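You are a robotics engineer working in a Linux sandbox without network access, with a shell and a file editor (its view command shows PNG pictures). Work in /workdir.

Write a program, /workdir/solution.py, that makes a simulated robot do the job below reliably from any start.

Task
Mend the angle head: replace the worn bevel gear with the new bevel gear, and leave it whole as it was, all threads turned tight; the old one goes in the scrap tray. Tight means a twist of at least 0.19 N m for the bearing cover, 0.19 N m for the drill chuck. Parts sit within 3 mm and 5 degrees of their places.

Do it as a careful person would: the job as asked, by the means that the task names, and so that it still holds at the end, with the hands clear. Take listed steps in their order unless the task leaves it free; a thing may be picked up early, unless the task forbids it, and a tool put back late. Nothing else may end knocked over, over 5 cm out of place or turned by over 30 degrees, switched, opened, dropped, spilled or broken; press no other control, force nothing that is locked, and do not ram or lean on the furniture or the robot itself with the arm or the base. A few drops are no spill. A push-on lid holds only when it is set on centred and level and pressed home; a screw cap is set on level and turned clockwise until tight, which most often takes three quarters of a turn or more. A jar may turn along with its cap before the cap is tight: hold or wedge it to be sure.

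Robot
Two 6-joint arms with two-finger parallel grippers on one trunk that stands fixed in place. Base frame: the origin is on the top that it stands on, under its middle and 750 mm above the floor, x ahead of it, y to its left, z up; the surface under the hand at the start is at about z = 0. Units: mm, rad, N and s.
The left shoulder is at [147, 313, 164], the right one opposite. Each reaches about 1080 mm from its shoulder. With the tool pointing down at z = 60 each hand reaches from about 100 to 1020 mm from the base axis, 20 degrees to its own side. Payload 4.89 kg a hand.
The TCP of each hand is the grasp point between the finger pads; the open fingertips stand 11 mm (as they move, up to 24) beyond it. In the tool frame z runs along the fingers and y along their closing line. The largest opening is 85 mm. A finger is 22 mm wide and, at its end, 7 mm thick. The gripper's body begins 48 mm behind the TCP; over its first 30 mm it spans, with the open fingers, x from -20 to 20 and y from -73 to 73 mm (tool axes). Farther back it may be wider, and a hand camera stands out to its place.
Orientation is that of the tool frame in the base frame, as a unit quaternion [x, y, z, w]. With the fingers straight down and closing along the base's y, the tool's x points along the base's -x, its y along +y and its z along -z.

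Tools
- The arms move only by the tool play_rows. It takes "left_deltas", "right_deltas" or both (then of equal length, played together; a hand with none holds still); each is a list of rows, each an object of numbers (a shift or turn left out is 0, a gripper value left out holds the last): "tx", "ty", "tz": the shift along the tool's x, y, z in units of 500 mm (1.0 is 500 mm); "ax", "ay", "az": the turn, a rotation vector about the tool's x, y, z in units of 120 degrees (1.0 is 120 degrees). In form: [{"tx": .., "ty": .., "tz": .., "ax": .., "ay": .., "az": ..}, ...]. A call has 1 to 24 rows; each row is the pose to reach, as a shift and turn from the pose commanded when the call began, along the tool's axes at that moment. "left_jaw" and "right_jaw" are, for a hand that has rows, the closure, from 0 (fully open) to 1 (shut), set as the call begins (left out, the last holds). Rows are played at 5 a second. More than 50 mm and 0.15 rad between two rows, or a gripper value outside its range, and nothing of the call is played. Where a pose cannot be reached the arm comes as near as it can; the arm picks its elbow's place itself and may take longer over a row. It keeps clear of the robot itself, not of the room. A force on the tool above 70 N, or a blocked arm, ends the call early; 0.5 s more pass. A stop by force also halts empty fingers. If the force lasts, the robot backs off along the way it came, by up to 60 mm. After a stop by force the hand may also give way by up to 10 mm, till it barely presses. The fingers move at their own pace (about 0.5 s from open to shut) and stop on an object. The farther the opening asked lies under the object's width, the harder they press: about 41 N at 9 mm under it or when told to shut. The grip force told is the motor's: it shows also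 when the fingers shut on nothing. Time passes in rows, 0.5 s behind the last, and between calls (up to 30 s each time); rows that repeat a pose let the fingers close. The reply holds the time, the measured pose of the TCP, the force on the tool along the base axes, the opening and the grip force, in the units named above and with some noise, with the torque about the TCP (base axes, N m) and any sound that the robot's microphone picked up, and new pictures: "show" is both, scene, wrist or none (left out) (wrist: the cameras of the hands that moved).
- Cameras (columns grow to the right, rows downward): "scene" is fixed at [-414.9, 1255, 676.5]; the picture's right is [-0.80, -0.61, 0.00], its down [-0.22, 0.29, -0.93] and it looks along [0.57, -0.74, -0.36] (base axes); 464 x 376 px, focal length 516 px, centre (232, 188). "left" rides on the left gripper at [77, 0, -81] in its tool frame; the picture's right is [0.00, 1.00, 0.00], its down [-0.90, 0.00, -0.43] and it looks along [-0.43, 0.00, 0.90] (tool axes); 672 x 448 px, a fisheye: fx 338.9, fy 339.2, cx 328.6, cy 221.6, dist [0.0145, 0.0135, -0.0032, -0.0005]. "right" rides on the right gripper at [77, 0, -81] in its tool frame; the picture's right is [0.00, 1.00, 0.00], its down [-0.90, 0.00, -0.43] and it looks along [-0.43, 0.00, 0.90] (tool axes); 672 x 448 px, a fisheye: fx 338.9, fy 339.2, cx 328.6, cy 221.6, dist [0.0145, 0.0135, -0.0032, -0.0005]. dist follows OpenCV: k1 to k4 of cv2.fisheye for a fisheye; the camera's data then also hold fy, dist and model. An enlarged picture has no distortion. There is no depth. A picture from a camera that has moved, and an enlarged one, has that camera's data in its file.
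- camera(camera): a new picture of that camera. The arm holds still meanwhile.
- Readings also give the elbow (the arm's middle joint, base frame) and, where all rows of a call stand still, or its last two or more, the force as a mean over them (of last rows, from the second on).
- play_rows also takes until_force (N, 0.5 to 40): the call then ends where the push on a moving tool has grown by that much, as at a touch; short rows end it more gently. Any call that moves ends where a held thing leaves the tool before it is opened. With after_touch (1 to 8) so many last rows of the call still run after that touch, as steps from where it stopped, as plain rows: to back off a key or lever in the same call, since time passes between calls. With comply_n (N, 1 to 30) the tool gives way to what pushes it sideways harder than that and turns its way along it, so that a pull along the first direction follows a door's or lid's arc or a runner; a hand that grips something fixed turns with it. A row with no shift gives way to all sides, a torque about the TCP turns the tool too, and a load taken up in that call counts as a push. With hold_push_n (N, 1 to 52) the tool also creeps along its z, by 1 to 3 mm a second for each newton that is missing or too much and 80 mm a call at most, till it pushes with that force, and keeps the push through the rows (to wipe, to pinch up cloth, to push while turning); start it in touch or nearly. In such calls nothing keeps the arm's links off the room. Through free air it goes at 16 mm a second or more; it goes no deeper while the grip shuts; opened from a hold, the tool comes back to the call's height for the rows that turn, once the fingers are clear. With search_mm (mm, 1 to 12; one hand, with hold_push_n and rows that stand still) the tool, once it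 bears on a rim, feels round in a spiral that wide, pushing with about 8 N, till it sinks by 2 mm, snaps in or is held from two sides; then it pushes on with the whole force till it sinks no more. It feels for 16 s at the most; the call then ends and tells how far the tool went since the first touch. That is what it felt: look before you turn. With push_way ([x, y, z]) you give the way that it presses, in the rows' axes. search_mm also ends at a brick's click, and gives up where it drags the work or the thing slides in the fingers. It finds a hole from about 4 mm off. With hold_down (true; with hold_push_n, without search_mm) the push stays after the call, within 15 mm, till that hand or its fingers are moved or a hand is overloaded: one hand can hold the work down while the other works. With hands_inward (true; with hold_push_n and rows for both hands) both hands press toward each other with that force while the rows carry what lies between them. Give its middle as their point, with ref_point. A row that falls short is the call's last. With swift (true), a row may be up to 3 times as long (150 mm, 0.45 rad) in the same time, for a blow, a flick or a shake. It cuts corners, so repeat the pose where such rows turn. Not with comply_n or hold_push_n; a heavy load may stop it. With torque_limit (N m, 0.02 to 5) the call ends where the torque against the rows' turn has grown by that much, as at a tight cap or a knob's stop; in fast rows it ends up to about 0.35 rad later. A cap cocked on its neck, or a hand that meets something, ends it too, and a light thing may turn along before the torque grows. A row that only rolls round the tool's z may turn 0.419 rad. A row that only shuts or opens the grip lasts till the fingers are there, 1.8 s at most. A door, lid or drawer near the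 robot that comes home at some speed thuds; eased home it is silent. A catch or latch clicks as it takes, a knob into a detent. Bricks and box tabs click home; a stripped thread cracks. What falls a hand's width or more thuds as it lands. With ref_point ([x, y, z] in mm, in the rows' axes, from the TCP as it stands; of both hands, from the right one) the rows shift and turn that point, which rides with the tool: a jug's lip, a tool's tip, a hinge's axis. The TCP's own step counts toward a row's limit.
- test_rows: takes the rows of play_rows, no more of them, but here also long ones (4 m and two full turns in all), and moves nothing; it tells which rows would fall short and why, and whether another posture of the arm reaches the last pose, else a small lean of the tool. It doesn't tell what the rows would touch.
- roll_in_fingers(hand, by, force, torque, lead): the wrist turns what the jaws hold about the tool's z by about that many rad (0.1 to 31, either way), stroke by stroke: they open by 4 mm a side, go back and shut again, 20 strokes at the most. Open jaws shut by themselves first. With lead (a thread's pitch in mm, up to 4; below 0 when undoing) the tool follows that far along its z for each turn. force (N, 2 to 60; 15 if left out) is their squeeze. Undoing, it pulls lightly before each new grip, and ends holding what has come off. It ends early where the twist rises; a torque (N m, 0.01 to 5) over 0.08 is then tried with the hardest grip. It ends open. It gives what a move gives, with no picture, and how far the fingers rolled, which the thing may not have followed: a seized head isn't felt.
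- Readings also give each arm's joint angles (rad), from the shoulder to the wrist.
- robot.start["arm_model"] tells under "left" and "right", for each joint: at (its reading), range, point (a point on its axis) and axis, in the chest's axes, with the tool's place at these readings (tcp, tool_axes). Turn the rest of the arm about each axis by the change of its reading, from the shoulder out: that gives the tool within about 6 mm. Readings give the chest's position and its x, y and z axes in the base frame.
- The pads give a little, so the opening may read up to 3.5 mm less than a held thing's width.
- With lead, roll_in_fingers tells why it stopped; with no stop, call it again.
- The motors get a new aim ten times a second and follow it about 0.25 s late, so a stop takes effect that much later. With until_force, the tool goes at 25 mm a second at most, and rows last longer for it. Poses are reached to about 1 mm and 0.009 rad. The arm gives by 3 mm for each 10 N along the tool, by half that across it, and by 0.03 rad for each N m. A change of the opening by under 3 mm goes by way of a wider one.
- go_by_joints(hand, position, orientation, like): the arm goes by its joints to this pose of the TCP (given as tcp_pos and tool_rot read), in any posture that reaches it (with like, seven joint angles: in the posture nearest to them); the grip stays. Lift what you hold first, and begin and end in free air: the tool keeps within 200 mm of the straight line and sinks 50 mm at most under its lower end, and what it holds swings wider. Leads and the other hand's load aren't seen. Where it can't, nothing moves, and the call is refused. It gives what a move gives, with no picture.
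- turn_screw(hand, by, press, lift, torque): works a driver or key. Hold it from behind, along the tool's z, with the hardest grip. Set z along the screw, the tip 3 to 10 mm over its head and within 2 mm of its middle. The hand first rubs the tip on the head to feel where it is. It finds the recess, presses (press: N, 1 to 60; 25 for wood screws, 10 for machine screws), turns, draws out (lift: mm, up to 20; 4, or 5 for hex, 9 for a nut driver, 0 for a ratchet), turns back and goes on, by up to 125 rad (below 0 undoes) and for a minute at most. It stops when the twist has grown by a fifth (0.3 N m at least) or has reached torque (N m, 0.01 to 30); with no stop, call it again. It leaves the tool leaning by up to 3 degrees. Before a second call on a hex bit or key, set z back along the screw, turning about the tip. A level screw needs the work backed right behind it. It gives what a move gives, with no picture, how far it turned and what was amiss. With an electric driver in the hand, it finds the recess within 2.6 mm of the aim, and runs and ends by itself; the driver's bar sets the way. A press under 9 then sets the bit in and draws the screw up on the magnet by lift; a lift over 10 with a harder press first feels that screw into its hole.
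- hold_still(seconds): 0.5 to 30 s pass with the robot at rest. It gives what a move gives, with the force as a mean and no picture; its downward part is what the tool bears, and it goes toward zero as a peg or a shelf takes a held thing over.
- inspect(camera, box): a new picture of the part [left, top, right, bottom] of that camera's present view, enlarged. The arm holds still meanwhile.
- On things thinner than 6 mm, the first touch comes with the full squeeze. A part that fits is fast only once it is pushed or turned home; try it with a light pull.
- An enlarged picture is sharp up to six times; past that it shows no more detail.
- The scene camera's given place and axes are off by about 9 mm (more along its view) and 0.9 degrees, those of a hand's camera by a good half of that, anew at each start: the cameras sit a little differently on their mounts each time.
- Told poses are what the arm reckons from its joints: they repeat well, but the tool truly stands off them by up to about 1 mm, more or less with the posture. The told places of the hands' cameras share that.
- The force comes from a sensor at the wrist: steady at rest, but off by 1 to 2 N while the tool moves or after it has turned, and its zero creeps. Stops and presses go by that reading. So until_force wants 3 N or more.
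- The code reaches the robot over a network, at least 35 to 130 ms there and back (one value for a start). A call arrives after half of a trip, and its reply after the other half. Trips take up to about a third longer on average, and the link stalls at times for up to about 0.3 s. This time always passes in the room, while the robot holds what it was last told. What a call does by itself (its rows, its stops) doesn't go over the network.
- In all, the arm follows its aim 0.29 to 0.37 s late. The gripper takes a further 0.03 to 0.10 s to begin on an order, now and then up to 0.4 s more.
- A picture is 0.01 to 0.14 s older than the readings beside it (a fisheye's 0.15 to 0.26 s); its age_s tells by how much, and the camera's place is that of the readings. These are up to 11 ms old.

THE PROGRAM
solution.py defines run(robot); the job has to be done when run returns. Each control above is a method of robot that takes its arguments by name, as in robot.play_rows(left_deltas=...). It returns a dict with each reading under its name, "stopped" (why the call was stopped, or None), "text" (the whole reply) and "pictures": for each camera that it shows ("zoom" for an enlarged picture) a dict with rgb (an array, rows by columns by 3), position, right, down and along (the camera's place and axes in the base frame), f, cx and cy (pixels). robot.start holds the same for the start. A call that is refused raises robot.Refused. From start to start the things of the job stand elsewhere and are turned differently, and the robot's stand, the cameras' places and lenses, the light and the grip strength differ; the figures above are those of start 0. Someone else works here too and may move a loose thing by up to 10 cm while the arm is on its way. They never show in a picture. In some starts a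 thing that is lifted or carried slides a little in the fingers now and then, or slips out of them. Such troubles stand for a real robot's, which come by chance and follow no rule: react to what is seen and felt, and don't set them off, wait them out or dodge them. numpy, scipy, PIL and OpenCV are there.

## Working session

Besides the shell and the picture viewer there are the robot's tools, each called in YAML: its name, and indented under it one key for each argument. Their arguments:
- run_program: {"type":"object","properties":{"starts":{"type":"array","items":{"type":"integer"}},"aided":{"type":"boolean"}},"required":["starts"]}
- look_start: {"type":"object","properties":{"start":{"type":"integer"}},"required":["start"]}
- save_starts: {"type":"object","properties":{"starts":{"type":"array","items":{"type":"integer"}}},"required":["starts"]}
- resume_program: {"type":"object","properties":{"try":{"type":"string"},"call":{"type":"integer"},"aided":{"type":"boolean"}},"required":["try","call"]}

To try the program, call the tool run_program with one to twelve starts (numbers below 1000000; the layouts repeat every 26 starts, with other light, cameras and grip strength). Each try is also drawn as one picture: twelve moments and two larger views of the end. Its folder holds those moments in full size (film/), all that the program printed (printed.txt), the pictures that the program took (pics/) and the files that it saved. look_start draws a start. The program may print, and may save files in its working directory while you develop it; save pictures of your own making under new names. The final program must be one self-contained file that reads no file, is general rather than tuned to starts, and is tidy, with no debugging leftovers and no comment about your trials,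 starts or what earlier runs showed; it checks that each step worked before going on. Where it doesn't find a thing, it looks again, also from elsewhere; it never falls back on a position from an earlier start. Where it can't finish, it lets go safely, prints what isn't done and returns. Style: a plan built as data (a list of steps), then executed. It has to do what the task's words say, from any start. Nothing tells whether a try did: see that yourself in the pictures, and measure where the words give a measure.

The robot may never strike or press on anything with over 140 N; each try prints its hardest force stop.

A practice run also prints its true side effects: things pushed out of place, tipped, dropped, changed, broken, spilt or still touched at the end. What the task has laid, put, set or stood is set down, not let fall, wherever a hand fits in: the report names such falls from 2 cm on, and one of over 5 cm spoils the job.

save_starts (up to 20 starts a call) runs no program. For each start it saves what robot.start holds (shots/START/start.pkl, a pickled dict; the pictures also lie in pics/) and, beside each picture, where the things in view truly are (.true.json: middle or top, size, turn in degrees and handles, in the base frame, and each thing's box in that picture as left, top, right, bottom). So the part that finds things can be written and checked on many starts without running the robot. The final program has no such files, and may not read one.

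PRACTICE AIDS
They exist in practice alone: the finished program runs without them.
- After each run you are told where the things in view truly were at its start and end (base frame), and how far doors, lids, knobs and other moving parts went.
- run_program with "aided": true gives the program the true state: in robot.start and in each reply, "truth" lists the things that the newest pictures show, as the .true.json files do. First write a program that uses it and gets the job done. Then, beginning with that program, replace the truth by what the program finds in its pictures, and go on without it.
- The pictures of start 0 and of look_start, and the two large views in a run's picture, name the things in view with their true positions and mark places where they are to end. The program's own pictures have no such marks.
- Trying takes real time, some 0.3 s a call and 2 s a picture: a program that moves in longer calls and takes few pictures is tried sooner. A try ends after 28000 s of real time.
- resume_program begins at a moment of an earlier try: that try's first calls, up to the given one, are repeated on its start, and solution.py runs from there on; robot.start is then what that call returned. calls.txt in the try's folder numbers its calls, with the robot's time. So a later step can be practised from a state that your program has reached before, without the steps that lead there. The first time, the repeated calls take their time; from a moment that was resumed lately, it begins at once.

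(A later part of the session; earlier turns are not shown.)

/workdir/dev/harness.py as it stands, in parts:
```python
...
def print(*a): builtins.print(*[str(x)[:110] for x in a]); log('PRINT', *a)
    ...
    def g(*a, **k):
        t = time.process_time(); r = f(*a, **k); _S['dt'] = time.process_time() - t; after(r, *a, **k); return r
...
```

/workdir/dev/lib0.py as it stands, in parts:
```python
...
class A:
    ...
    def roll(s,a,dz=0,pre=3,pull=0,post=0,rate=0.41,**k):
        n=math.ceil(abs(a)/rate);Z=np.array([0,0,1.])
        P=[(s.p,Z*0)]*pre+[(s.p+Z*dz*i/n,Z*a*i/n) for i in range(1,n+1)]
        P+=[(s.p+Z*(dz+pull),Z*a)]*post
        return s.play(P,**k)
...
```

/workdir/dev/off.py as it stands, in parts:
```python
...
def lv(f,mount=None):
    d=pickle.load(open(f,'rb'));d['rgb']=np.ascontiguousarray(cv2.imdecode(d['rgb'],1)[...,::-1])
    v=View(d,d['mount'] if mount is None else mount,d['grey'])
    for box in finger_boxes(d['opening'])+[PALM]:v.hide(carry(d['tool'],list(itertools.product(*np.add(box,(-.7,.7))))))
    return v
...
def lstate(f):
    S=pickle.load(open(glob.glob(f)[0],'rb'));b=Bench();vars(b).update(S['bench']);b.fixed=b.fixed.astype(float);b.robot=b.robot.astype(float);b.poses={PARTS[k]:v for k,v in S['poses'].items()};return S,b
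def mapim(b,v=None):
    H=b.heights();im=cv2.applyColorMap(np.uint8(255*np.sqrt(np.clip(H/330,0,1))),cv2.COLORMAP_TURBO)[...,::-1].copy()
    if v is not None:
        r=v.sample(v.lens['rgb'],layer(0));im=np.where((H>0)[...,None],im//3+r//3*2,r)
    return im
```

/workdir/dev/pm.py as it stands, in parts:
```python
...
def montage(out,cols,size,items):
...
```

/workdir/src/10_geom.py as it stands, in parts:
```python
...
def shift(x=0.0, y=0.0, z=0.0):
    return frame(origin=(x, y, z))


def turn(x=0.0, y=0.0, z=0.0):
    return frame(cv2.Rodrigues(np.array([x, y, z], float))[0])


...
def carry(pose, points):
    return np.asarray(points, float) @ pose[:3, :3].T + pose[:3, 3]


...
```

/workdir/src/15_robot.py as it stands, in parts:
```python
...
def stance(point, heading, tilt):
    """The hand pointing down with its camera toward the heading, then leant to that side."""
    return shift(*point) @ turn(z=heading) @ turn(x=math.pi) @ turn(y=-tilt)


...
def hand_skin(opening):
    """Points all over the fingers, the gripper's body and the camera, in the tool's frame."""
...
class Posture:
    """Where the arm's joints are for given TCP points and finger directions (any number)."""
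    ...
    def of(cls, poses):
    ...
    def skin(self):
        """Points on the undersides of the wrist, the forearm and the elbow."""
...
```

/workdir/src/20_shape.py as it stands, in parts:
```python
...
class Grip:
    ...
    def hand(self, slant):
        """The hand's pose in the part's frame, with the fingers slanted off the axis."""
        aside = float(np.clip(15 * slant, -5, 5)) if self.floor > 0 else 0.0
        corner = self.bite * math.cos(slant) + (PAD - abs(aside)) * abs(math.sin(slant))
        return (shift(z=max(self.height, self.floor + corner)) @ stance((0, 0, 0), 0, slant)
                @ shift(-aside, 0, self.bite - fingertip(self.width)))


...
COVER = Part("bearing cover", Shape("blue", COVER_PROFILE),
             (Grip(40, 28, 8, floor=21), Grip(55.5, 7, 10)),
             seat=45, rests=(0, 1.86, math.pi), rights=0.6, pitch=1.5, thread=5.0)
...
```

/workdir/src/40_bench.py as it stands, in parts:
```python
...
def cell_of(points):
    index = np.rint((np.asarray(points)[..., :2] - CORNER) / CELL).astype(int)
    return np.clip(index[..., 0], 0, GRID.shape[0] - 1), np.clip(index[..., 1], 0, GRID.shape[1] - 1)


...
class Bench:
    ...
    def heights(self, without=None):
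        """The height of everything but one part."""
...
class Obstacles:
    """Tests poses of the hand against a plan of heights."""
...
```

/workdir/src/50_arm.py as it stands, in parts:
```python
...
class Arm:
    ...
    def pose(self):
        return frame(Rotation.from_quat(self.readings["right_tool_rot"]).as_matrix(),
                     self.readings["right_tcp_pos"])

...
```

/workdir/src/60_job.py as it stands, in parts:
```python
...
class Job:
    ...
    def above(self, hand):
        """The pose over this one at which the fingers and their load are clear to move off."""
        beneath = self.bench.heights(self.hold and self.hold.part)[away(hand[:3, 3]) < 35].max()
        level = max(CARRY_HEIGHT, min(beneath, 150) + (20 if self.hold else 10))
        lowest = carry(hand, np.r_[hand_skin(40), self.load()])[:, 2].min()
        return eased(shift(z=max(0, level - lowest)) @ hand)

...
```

```bash
cd /workdir; cat > /tmp/a.py <<'E'
import sys; sys.path.insert(0,'/workdir/dev')
from off import *
it=[]
for r,ns in ((5,(31,32,37)),(23,(31,32,37))):
    for n in ns:
        v=lv(f'runs/014_start{r}/v{n:03d}.pkl'); it.append((v.lens['rgb'],f'{r} v{n}'))
for f in ['runs/014_start5/o038_ring.jpg','runs/014_start23/o040_ring.jpg','runs/014_start5/o024_ring.jpg']:
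    it.append((cv2.imread(f)[...,::-1],f[-22:]))
montage('a',3,600,it)
E
python3 /tmp/a.py; cat dev/pm.py; sed -n '/c282/,/c292/p' runs/014_start0/moves.txt | cut -c1-250
```

```text
import sys,cv2,numpy as np,os,pickle
# usage: pm.py out cols size pkl files...
def montage(out,cols,size,items):
    ims=[]
    for im,lab in items:
        h,w=im.shape[:2];k=size/max(h,w)
        ims.append((cv2.resize(im,(int(w*k),int(h*k)),interpolation=cv2.INTER_AREA),lab))
    H=max(i.shape[0] for i,_ in ims);W=max(i.shape[1] for i,_ in ims);T=[]
    for im,lab in ims:
        t=np.zeros((H,W,3),np.uint8);t[:im.shape[0],:im.shape[1]]=im
        cv2.putText(t,lab,(3,14),0,0.45,(255,255,0),1);T.append(t)
    while len(T)%cols:T.append(np.zeros_like(T[0]))
    cv2.imwrite(f'/workdir/view/{out}.png',np.vstack([np.hstack(T[i:i+cols]) for i in range(0,len(T),cols)])[...,::-1])
if __name__=='__main__':
    montage(sys.argv[1],int(sys.argv[2]),int(sys.argv[3]),[(pickle.load(open(f,'rb'))['rgb'],f.split('start')[1].split('/')[0]+':'+os.path.basename(f)[:-4]) for f in sys.argv[4:]])
390.8 c282 inhand v35 new bevel gear 0.99 [-0.  -0.2  0.5] [-0.  0.  0.] [221.9 459.6 131.8] ln0 hd89 TRUE [222.0, 461.0, 131.0] ln0
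392.2 c283 3 [222.3 459.3 140.1] hd-1.57 tl0.09 F [-0.1, 0.3, -0.7] T [-0.06, 0.0, 0.0] w 21.6 40.7 
393.3 c284 2 [222.3 459.3 140.1] hd-1.57 tl0.08 F [-0.1, 0.4, -0.9] T [-0.07, 0.0, 0.0] w 21.6 40.8 
394.3 c285 2 [223.3 459.8 140.6] hd-1.57 tl0.08 F [-0.4, 0.0, -1.4] T [-0.03, -0.05, 0.0] w 21.6 40.6 
395.4 c286 2 [222.5 459.6 140.7] hd-1.57 tl0.09 F [-0.9, -0.4, -1.7] T [0.06, -0.14, 0.02] w 21.6 40.8 
397.8 c287 16 [222.8 458.6 114.6] hd-1.57 tl0.09 F [0.3, -1.6, -0.9] T [0.09, 0.06, -0.01] w 21.6 41.0 stopped in row 9 (right hand): the force on the tool changed by as much as was asked; the 
408.4 c288 3 [222.8 458.6  83. ] hd-1.57 tl0.09 F [1.0, -0.4, 0.1] T [-0.02, 0.2, 0.0] w 21.2 41.1 stopped in row 3 (right hand): it sank and bears again, or is held from two sides; the com the right tool went since the first touch: [0.1, 0.0, -0.3]
408.4 c288 NOTE the right tool went since the first touch: [0.1, 0.0, -0.3]
408.4 c288 PRINT Setback in 'put the new bevel gear on the spindle': stopped in row 3 (right hand): it sank and bears again, or is held from two sides; the commanded pose is now the measured one
412.9 c289 19 [222.2 458.6 156.3] hd-1.57 tl0.09 F [-0.3, 0.0, -0.3] T [-0.01, -0.05, 0.0] w 21.2 41.0 
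413.7 c290 1 [222.3 458.6 156.8] hd-1.57 tl0.09 F [-0.4, -0.2, -0.3] T [0.02, -0.09, -0.02] w 21.2 40.7 
415.0 c292 3 [252.5 380.8 156.6] hd-1.58 tl0.09 F [-1.2, 1.0, -0.9] T [-0.14, -0.18, 0.0] w 21.2 40.2 
```

View /workdir/view/a.png

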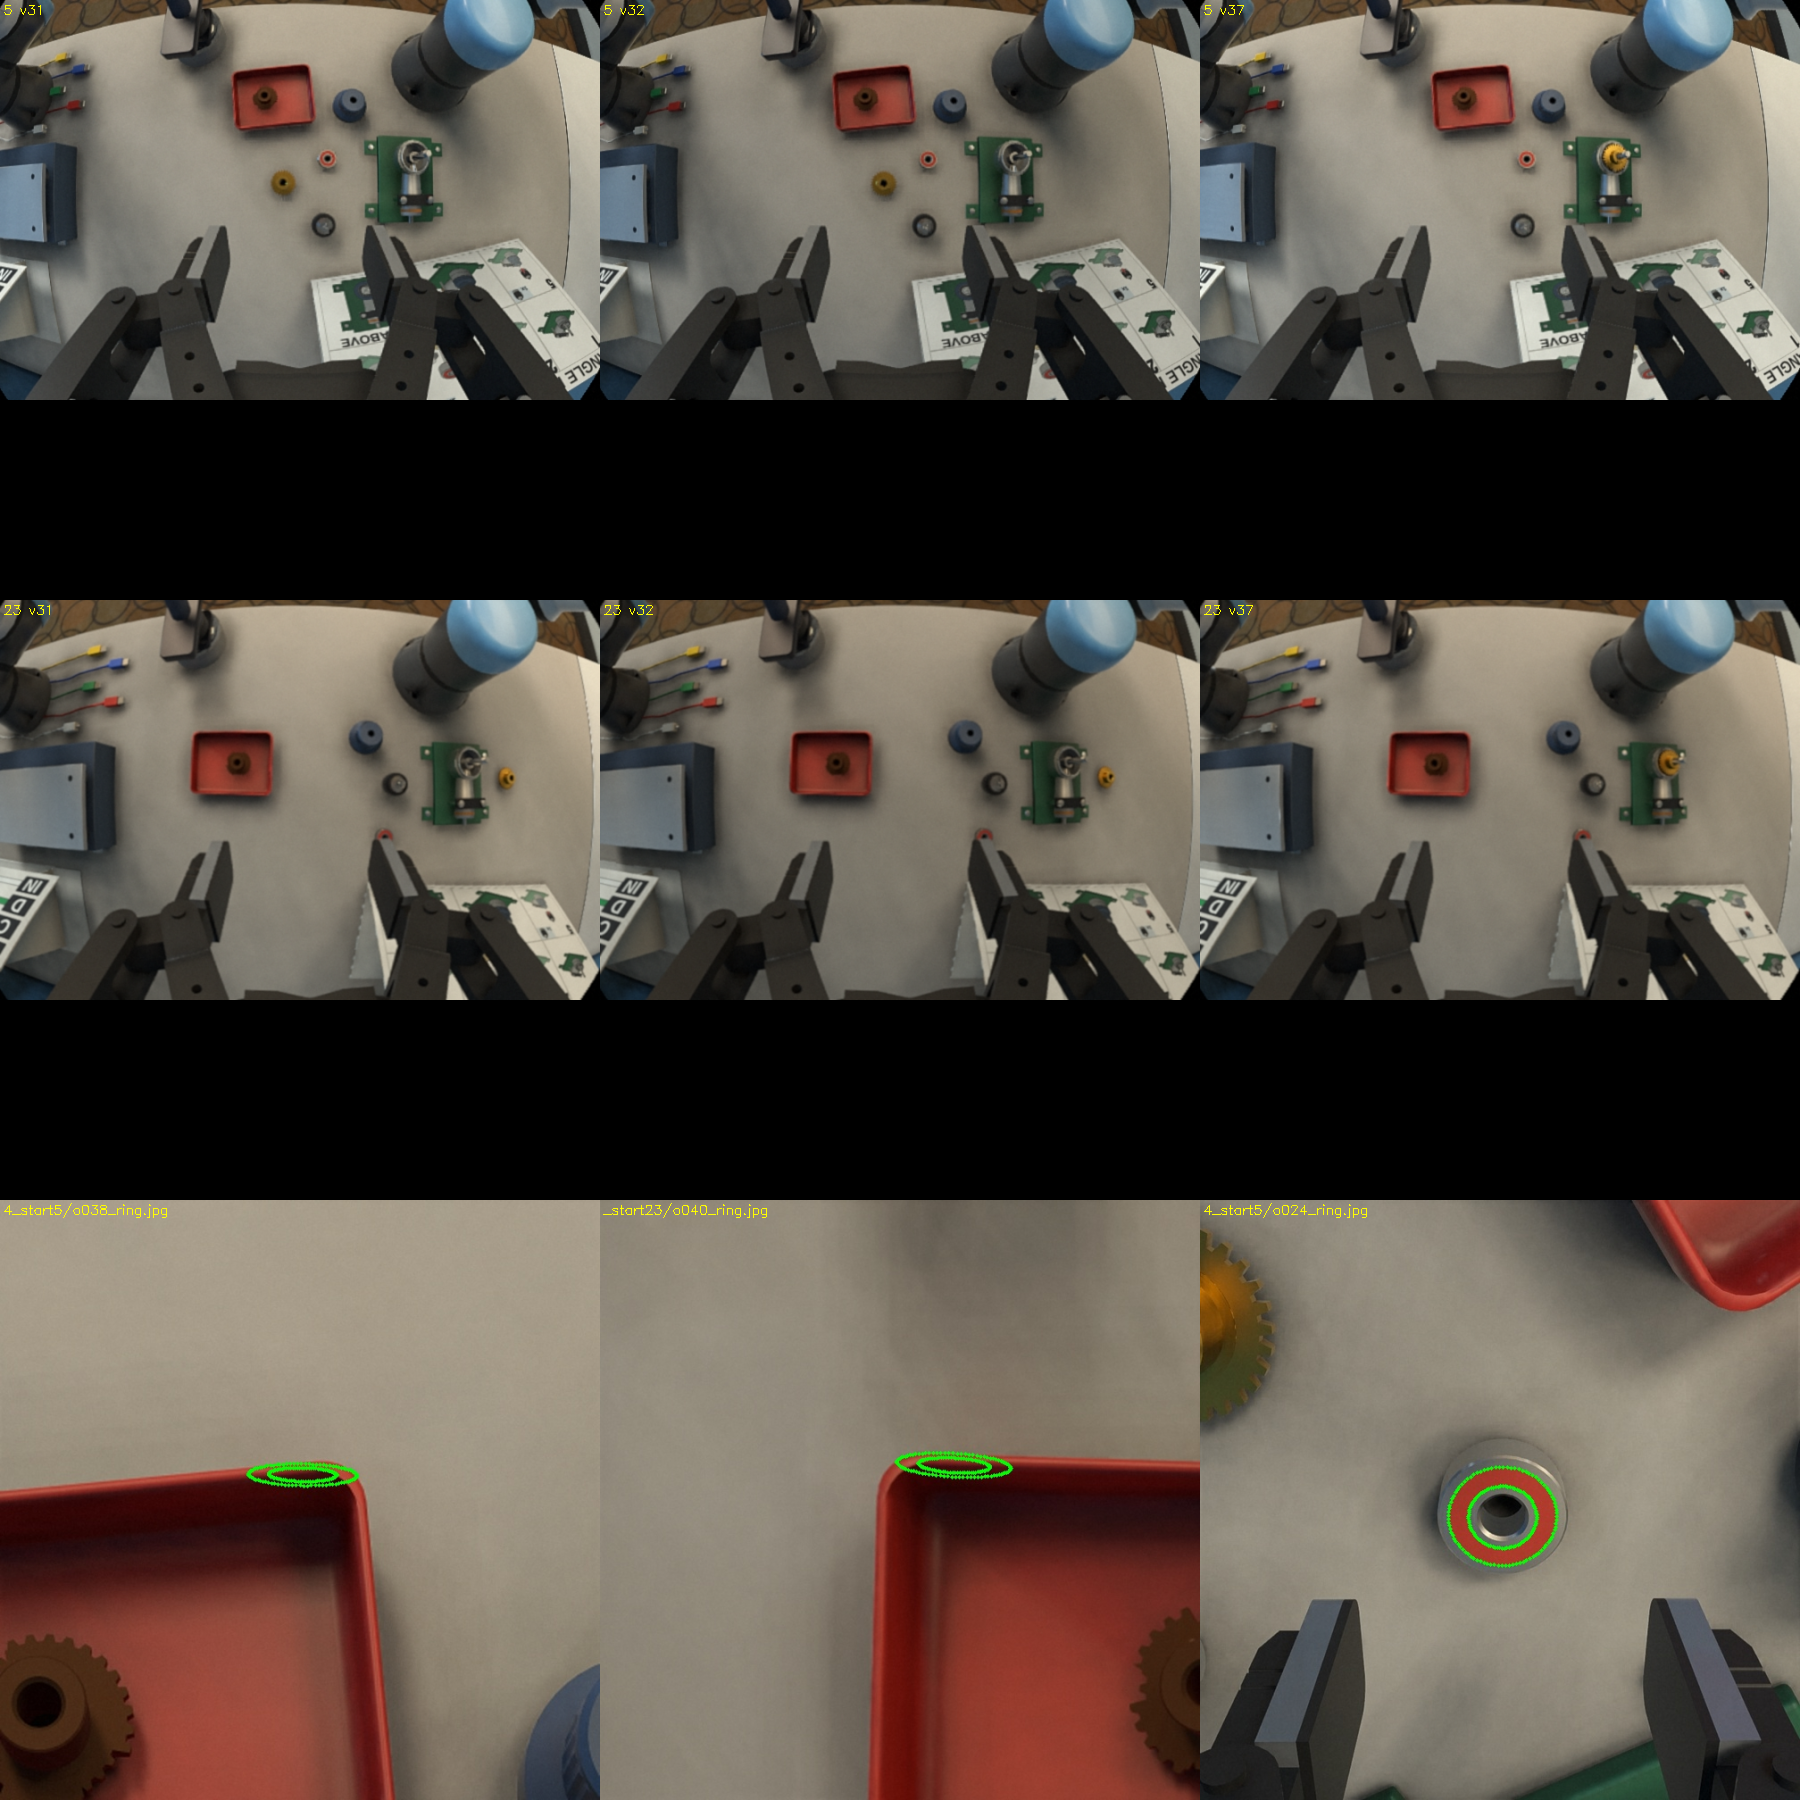

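```bash
cd /workdir; cat > /tmp/a.py <<'E'
import sys; sys.path.insert(0,'/workdir/dev')
from off import *
it=[]
for r,st in ((15,'05'),(14,'02')):
    S,b=lstate(f'runs/014_start{r}/state{st}_*.pkl')
    for n in (2,3):
        v=lv(f'runs/014_start{r}/v{n:03d}.pkl',S['mount']); it.append((v.lens['rgb'],f'{r} v{n}'))
    it.append((mapim(b,v),'map'))
montage('a',3,660,it)
E
python3 /tmp/a.py; cat runs/014_start14/moves.txt | cut -c1-200 | head -30; grep -n "clear way" -B6 -A6 runs/014_start21/moves.txt | cut -c1-200
```

```text
0.0 c0 STEP fold the left arm away
10.2 c5 2 [384.6  54.7 400.2] hd3.14 tl0.00 F [0.1, -0.1, -0.5] T [0.02, 0.01, 0.0] w 85.1 0.2 
10.2 c5 STEP look the bench over
11.7 c7 4 [310.   39.7 390.7] hd3.14 tl0.44 F [-0.4, -0.7, -1.6] T [0.13, 0.09, -0.03] w 85.1 0.1 
13.9 c10 6 [309.3 290.2 350.2] hd-3.14 tl0.44 F [-0.5, -1.8, -1.0] T [0.27, 0.01, -0.1] w 85.1 0.0 
13.9 c11 STEP measure where the spindle stands
15.9 c13 1 [309.4 290.2 350. ] hd-3.14 tl0.44 F [-0.4, -1.4, -1.1] T [0.2, 0.02, -0.07] w 59.9 0.0 
15.9 c14 PRINT Setback in 'measure where the spindle stands': there is no clear way for the hand
17.2 c15 1 [309.3 290.2 350. ] hd-3.14 tl0.44 F [-0.3, -1.3, -1.2] T [0.19, 0.04, -0.07] w 59.9 0.0 
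18.1 c16 1 [309.9 290.2 350.1] hd-3.12 tl0.42 F [-0.4, -1.0, -1.4] T [0.16, 0.04, -0.05] w 59.9 0.2 
19.2 c18 1 [310.  289.7 350.1] hd3.14 tl0.45 F [-0.6, -1.2, -1.3] T [0.19, 0.02, -0.06] w 59.9 0.0 
19.2 c19 PRINT Setback in 'measure where the spindle stands': there is no clear way for the hand
20.5 c20 1 [310.  289.5 349.8] hd3.14 tl0.45 F [-0.5, -1.1, -1.7] T [0.17, 0.05, -0.06] w 59.9 0.1 
21.4 c21 1 [310.  289.6 349.5] hd-3.13 tl0.42 F [-0.3, -1.1, -1.7] T [0.18, 0.07, -0.05] w 59.9 0.0 
22.5 c23 1 [309.9 290.2 349.9] hd3.14 tl0.44 F [-0.1, -1.3, -1.7] T [0.19, 0.13, -0.06] w 59.9 0.1 
22.5 c24 PRINT Setback in 'measure where the spindle stands': there is no clear way for the hand
23.8 c25 1 [309.9 290.1 349.9] hd3.14 tl0.44 F [-0.4, -1.2, -1.5] T [0.18, 0.07, -0.06] w 59.9 0.1 
24.7 c26 1 [310.2 290.1 349.5] hd-3.13 tl0.42 F [-0.4, -1.1, -1.0] T [0.18, 0.01, -0.06] w 59.9 0.0 
24.7 c26 STEP take the hand clear
26.2 c28 3 [309.9 169.7 380. ] hd-3.14 tl0.44 F [-0.2, -1.2, -1.0] T [0.16, 0.06, -0.06] w 59.9 0.0 
26.2 c28 PRINT Not done: measure where the spindle stands; find the new bevel gear; take the drill chuck off and stand it aside; take the bearing cover off and stand it aside; take the ball bearing of
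283-417.2 c263 2 [222.2 410.4  96. ] hd-1.84 tl0.00 F [-0.1, 0.6, -0.5] T [-0.08, -0.03, 0.0] w 48.1 0.1 
284-418.3 c264 2 [221.3 410.1  94.9] hd-1.83 tl0.01 F [0.0, -0.2, 0.3] T [0.03, 0.01, -0.01] w 48.1 0.1 
285-419.5 c265 2 [222.8 409.8  95. ] hd-1.84 tl0.00 F [-0.2, 0.6, 0.2] T [-0.09, -0.04, 0.0] w 48.1 0.0 
286-420.8 c266 1 [222.3 410.   95.1] hd-1.84 tl0.00 F [0.0, 0.5, -0.9] T [-0.06, 0.03, -0.01] w 28.8 44.0 
287-423.4 c267 9 [222.1 409.8 131.2] hd-1.84 tl0.00 F [-0.4, 0.3, 0.8] T [-0.06, -0.04, -0.01] w 28.8 43.9 
288-424.3 c268 1 [222.3 409.5 144.9] hd-1.84 tl0.00 F [-0.1, 0.1, 0.0] T [-0.02, -0.02, -0.04] w 28.8 43.6 
289:424.3 c268 PRINT Setback in 'take the ball bearing off and stand it aside': there is no clear way for the hand
290-425.4 c269 1 [222.3 409.6 145.2] hd-1.84 tl0.00 F [-0.4, 0.1, -0.2] T [-0.01, -0.06, 0.0] w 28.8 43.3 
291-426.4 c270 1 [222.3 409.6 145.3] hd-1.84 tl0.00 F [-0.4, -0.3, -0.5] T [0.04, -0.06, 0.01] w 28.8 43.7 
292-429.7 c272 12 [384.2 126.3  90.1] hd-1.83 tl0.01 F [-0.4, 0.2, -0.9] T [-0.04, -0.07, 0.03] w 28.8 43.9 
293-433.1 c273 13 [384.5 126.   39.4] hd-1.83 tl0.01 F [0.5, -0.3, -1.0] T [0.07, 0.07, 0.03] w 28.8 43.6 
294-435.5 c274 11 [384.7 126.1  26. ] hd-1.83 tl0.01 F [0.2, -1.1, 1.0] T [0.21, 0.0, -0.02] w 28.8 43.8 stopped in row 9 (right hand): the force on the tool changed by as much as was asked; the 
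295-436.9 c275 2 [384.7 126.1  25.9] hd-1.83 tl0.01 F [-0.2, -1.1, 0.4] T [0.17, -0.02, -0.03] w 48.1 0.2 
```

View /workdir/view/a.png

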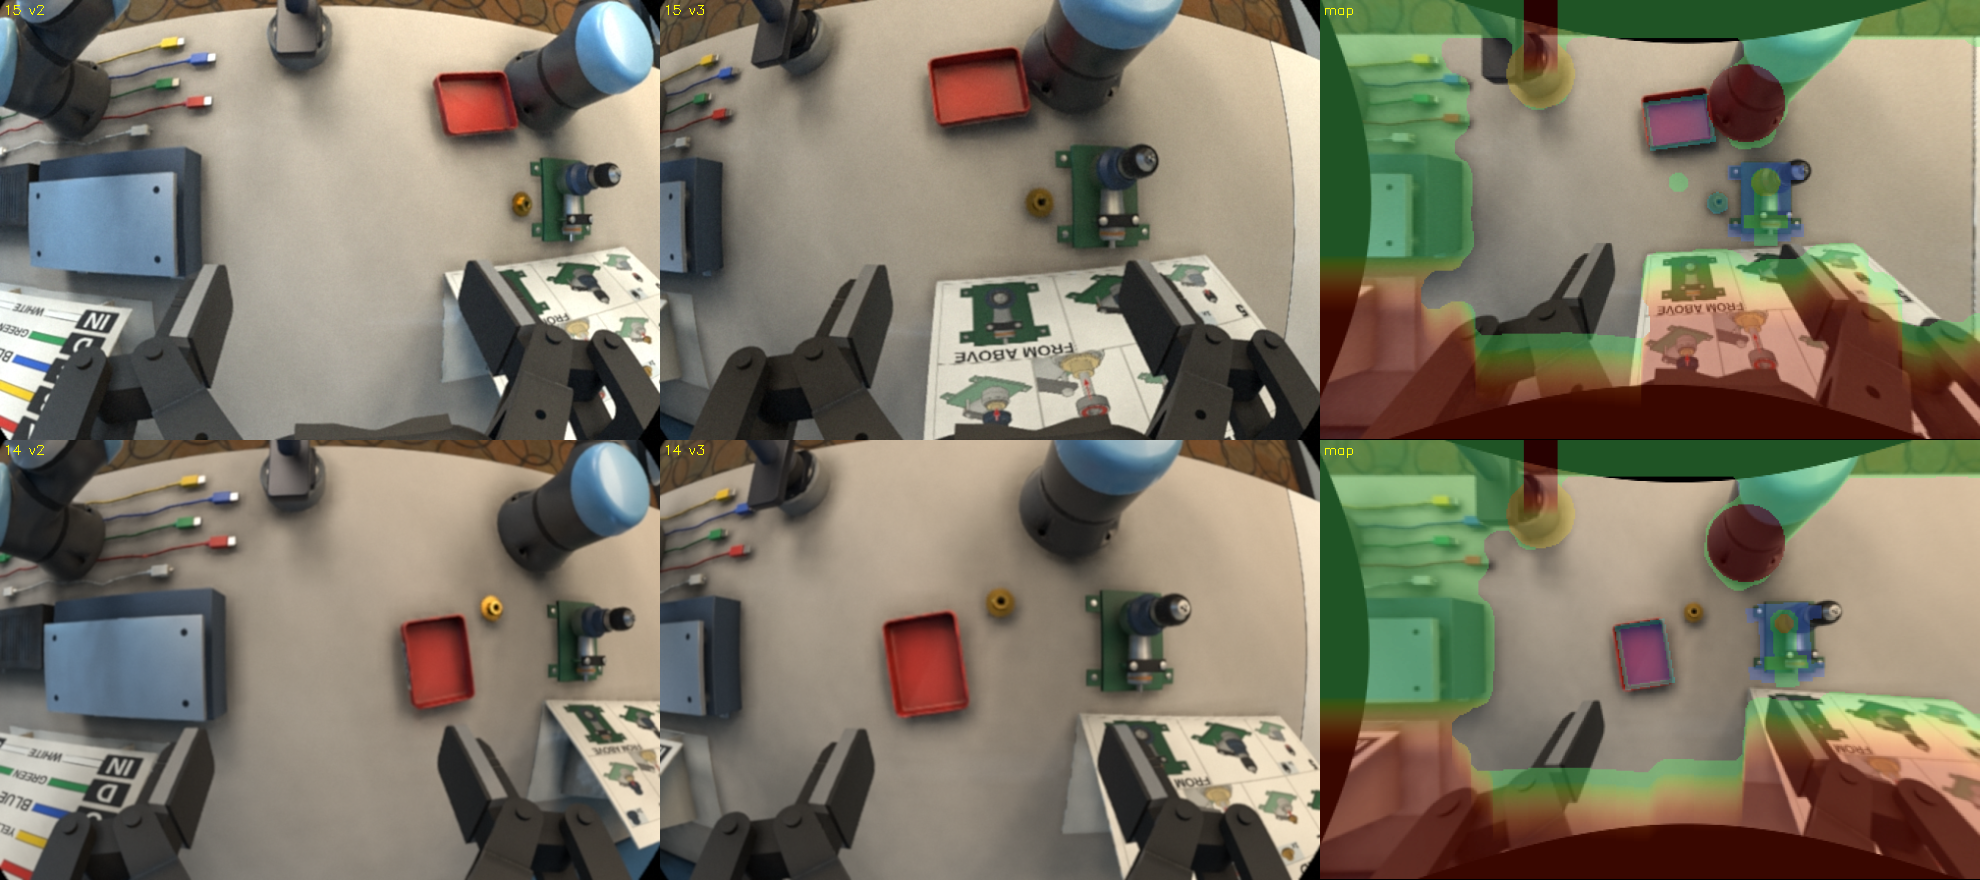

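```bash
cd /workdir; cat >> dev/off.py <<'E'
def why(ob,pose,opening,load=np.zeros((0,3))):
    P=Posture.of(pose[None]);sk=np.r_[hand_skin(round(opening)),load];pts=np.r_[carry(pose,sk),P.skin()[0]];c=cell_of(pts);o='poss %s st %.0f roll %.2f'%(P.possible[0],P.stretch[0],P.roll[0])
    for plan in(ob.tight,ob.loose):
        h=pts[:,2]-plan[c];i=h.argmin();o+=' | %.1f at %s %s'%(h[i],pts[i].round(),sk[i].round() if i<len(sk) else 'arm%d'%((i-len(sk))//18))
    return o
E
cat > /tmp/a.py <<'E'
import sys; sys.path.insert(0,'/workdir/dev')
from off import *
S,b=lstate('runs/014_start15/state05_*.pkl');print({p.name:x[:3,3] for p,x in b.poses.items()})
ob=Obstacles(b.heights(COVER));g=COVER.grips[0]
for h in np.arange(-4,1,.5):print(h,why(ob,shift(*b.axis,45)@turn(z=h)@g.hand(0),52))
S,b=lstate('runs/014_start14/state02_*.pkl');ob=Obstacles(b.heights());print(b.axis)
class J(Job):
    def __init__(s):s.bench=b;s.hold=None
j=J();over=j.above(stance((*b.axis,100),-1.6,0));print(over)
for r in(-2.4,-1,.4):print(why(ob,over@turn(z=r),60))
S,b=lstate('runs/014_start21/state06_*.pkl');print({p.name:x[:3,3] for p,x in b.poses.items()})
E
python3 /tmp/a.py; grep -n "clear way" -B6 runs/014_start21/log.txt | cut -c1-200; nproc; free -g
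```

```text
{'worn bevel gear': array([222.43, 460.09,  46.  ]), 'ball bearing': array([222.43, 460.09,  69.  ]), 'bearing cover': array([222.43, 460.09,  45.  ]), 'drill chuck': array([222.16, 281.35,   0.9 ]), 'new bevel gear': array([264.3 , 361.65,  -0.  ])}
-4.0 poss True st 802 roll 2.10 | 15.9 at [210. 435.  68.] [-11. -26.  20.] | -269.8 at [132. 366. 330.] arm1
-3.5 poss True st 802 roll 1.60 | 15.9 at [223. 432.  68.] [-11. -26.  20.] | -439.8 at [136. 468. 160.] [ 83. -23. -72.]
-3.0 poss True st 802 roll 1.10 | -439.8 at [128. 424. 160.] [ 98. -23. -72.] | -439.8 at [143. 426. 160.] [ 83. -23. -72.]
-2.5 poss True st 802 roll 0.60 | -439.8 at [142. 429. 160.] [ 83.  23. -72.] | -439.8 at [148. 395. 160.] [ 98.  -8. -72.]
-2.0 poss True st 802 roll 0.10 | -1.1 at [247. 453.  68.] [ -4. -26.  20.] | -269.8 at [132. 366. 330.] arm1
-1.5 poss True st 802 roll -0.40 | 15.9 at [255. 474.  68.] [-11. -34.  20.] | -269.8 at [132. 366. 330.] arm1
-1.0 poss True st 802 roll -0.90 | 15.9 at [238. 483.  68.] [-11. -26.  20.] | -269.8 at [132. 366. 330.] arm1
-0.5 poss True st 802 roll -1.40 | 15.9 at [225. 488.  68.] [-11. -26.  20.] | -269.8 at [132. 366. 330.] arm1
0.0 poss True st 802 roll -1.90 | -1.1 at [218. 434.  68.] [-4. 26. 20.] | -269.8 at [132. 366. 330.] arm1
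0.5 poss True st 802 roll -2.40 | 15.9 at [200. 478.  68.] [-11. -26.  20.] | -269.8 at [132. 366. 330.] arm1
[225. 498.]
[[ -0.02  -1.     0.07 225.  ]
 [ -0.97   0.04   0.23 498.  ]
 [ -0.23  -0.07  -0.97 175.93]
 [  0.     0.     0.     1.  ]]
poss True st 800 roll -2.69 | -212.8 at [135. 392. 387.] arm1 | -246.3 at [143. 385. 354.] arm1
poss True st 800 roll -1.29 | -212.8 at [135. 392. 387.] arm1 | -246.3 at [143. 385. 354.] arm1
poss True st 800 roll 0.11 | -212.8 at [135. 392. 387.] arm1 | -246.3 at [143. 385. 354.] arm1
{'worn bevel gear': array([221.65, 410.58,  46.  ]), 'ball bearing': array([221.65, 410.58,  69.  ]), 'bearing cover': array([290.63, 200.88,  -0.29]), 'drill chuck': array([255.3 , 282.32,   0.48]), 'new bevel gear': array([212.7 , 152.09,  -0.  ])}
22-403.2 c252 measure v19 bearing cover  True loc 0.98 [290.7 200.9  20.5] ln0 hd15 TRUE [291.0, 200.0, 21.0] ln0 0.1s
23-403.2 c252 STEP take the ball bearing off and stand it aside
24-406.4 c256 measure v21 ball bearing far True fit 1.00 [221.7 409.9  76.8] ln2 hd-170 TRUE [222.0, 410.0, 75.0] ln0 0.1s
25-406.4 c256 hold 30 48 [221.9 410.   95.8] hd-1.83 tl0.00 -> [ -3.  252.    6.2] ln0 hd0 [ -3.  252.   25.1] hd-1.57 tl0.00 0.3s
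26-410.9 c259 measure v22 ball bearing  True fit 1.00 [221.8 410.   76.5] ln2 hd165 TRUE [222.0, 410.0, 75.0] ln0 0.1s
27-410.9 c259 hold 30 48 [221.9 410.   95.4] hd-1.83 tl0.00 -> [ -3.  252.    6.2] ln0 hd0 [ -3.  252.   25.1] hd-1.57 tl0.00 0.3s
28:424.3 c268 PRINT Setback in 'take the ball bearing off and stand it aside': there is no clear way for the hand
2
               total        used        free      shared  buff/cache   available
Mem:               3           0           3           0           0           3
Swap:              0           0           0
```

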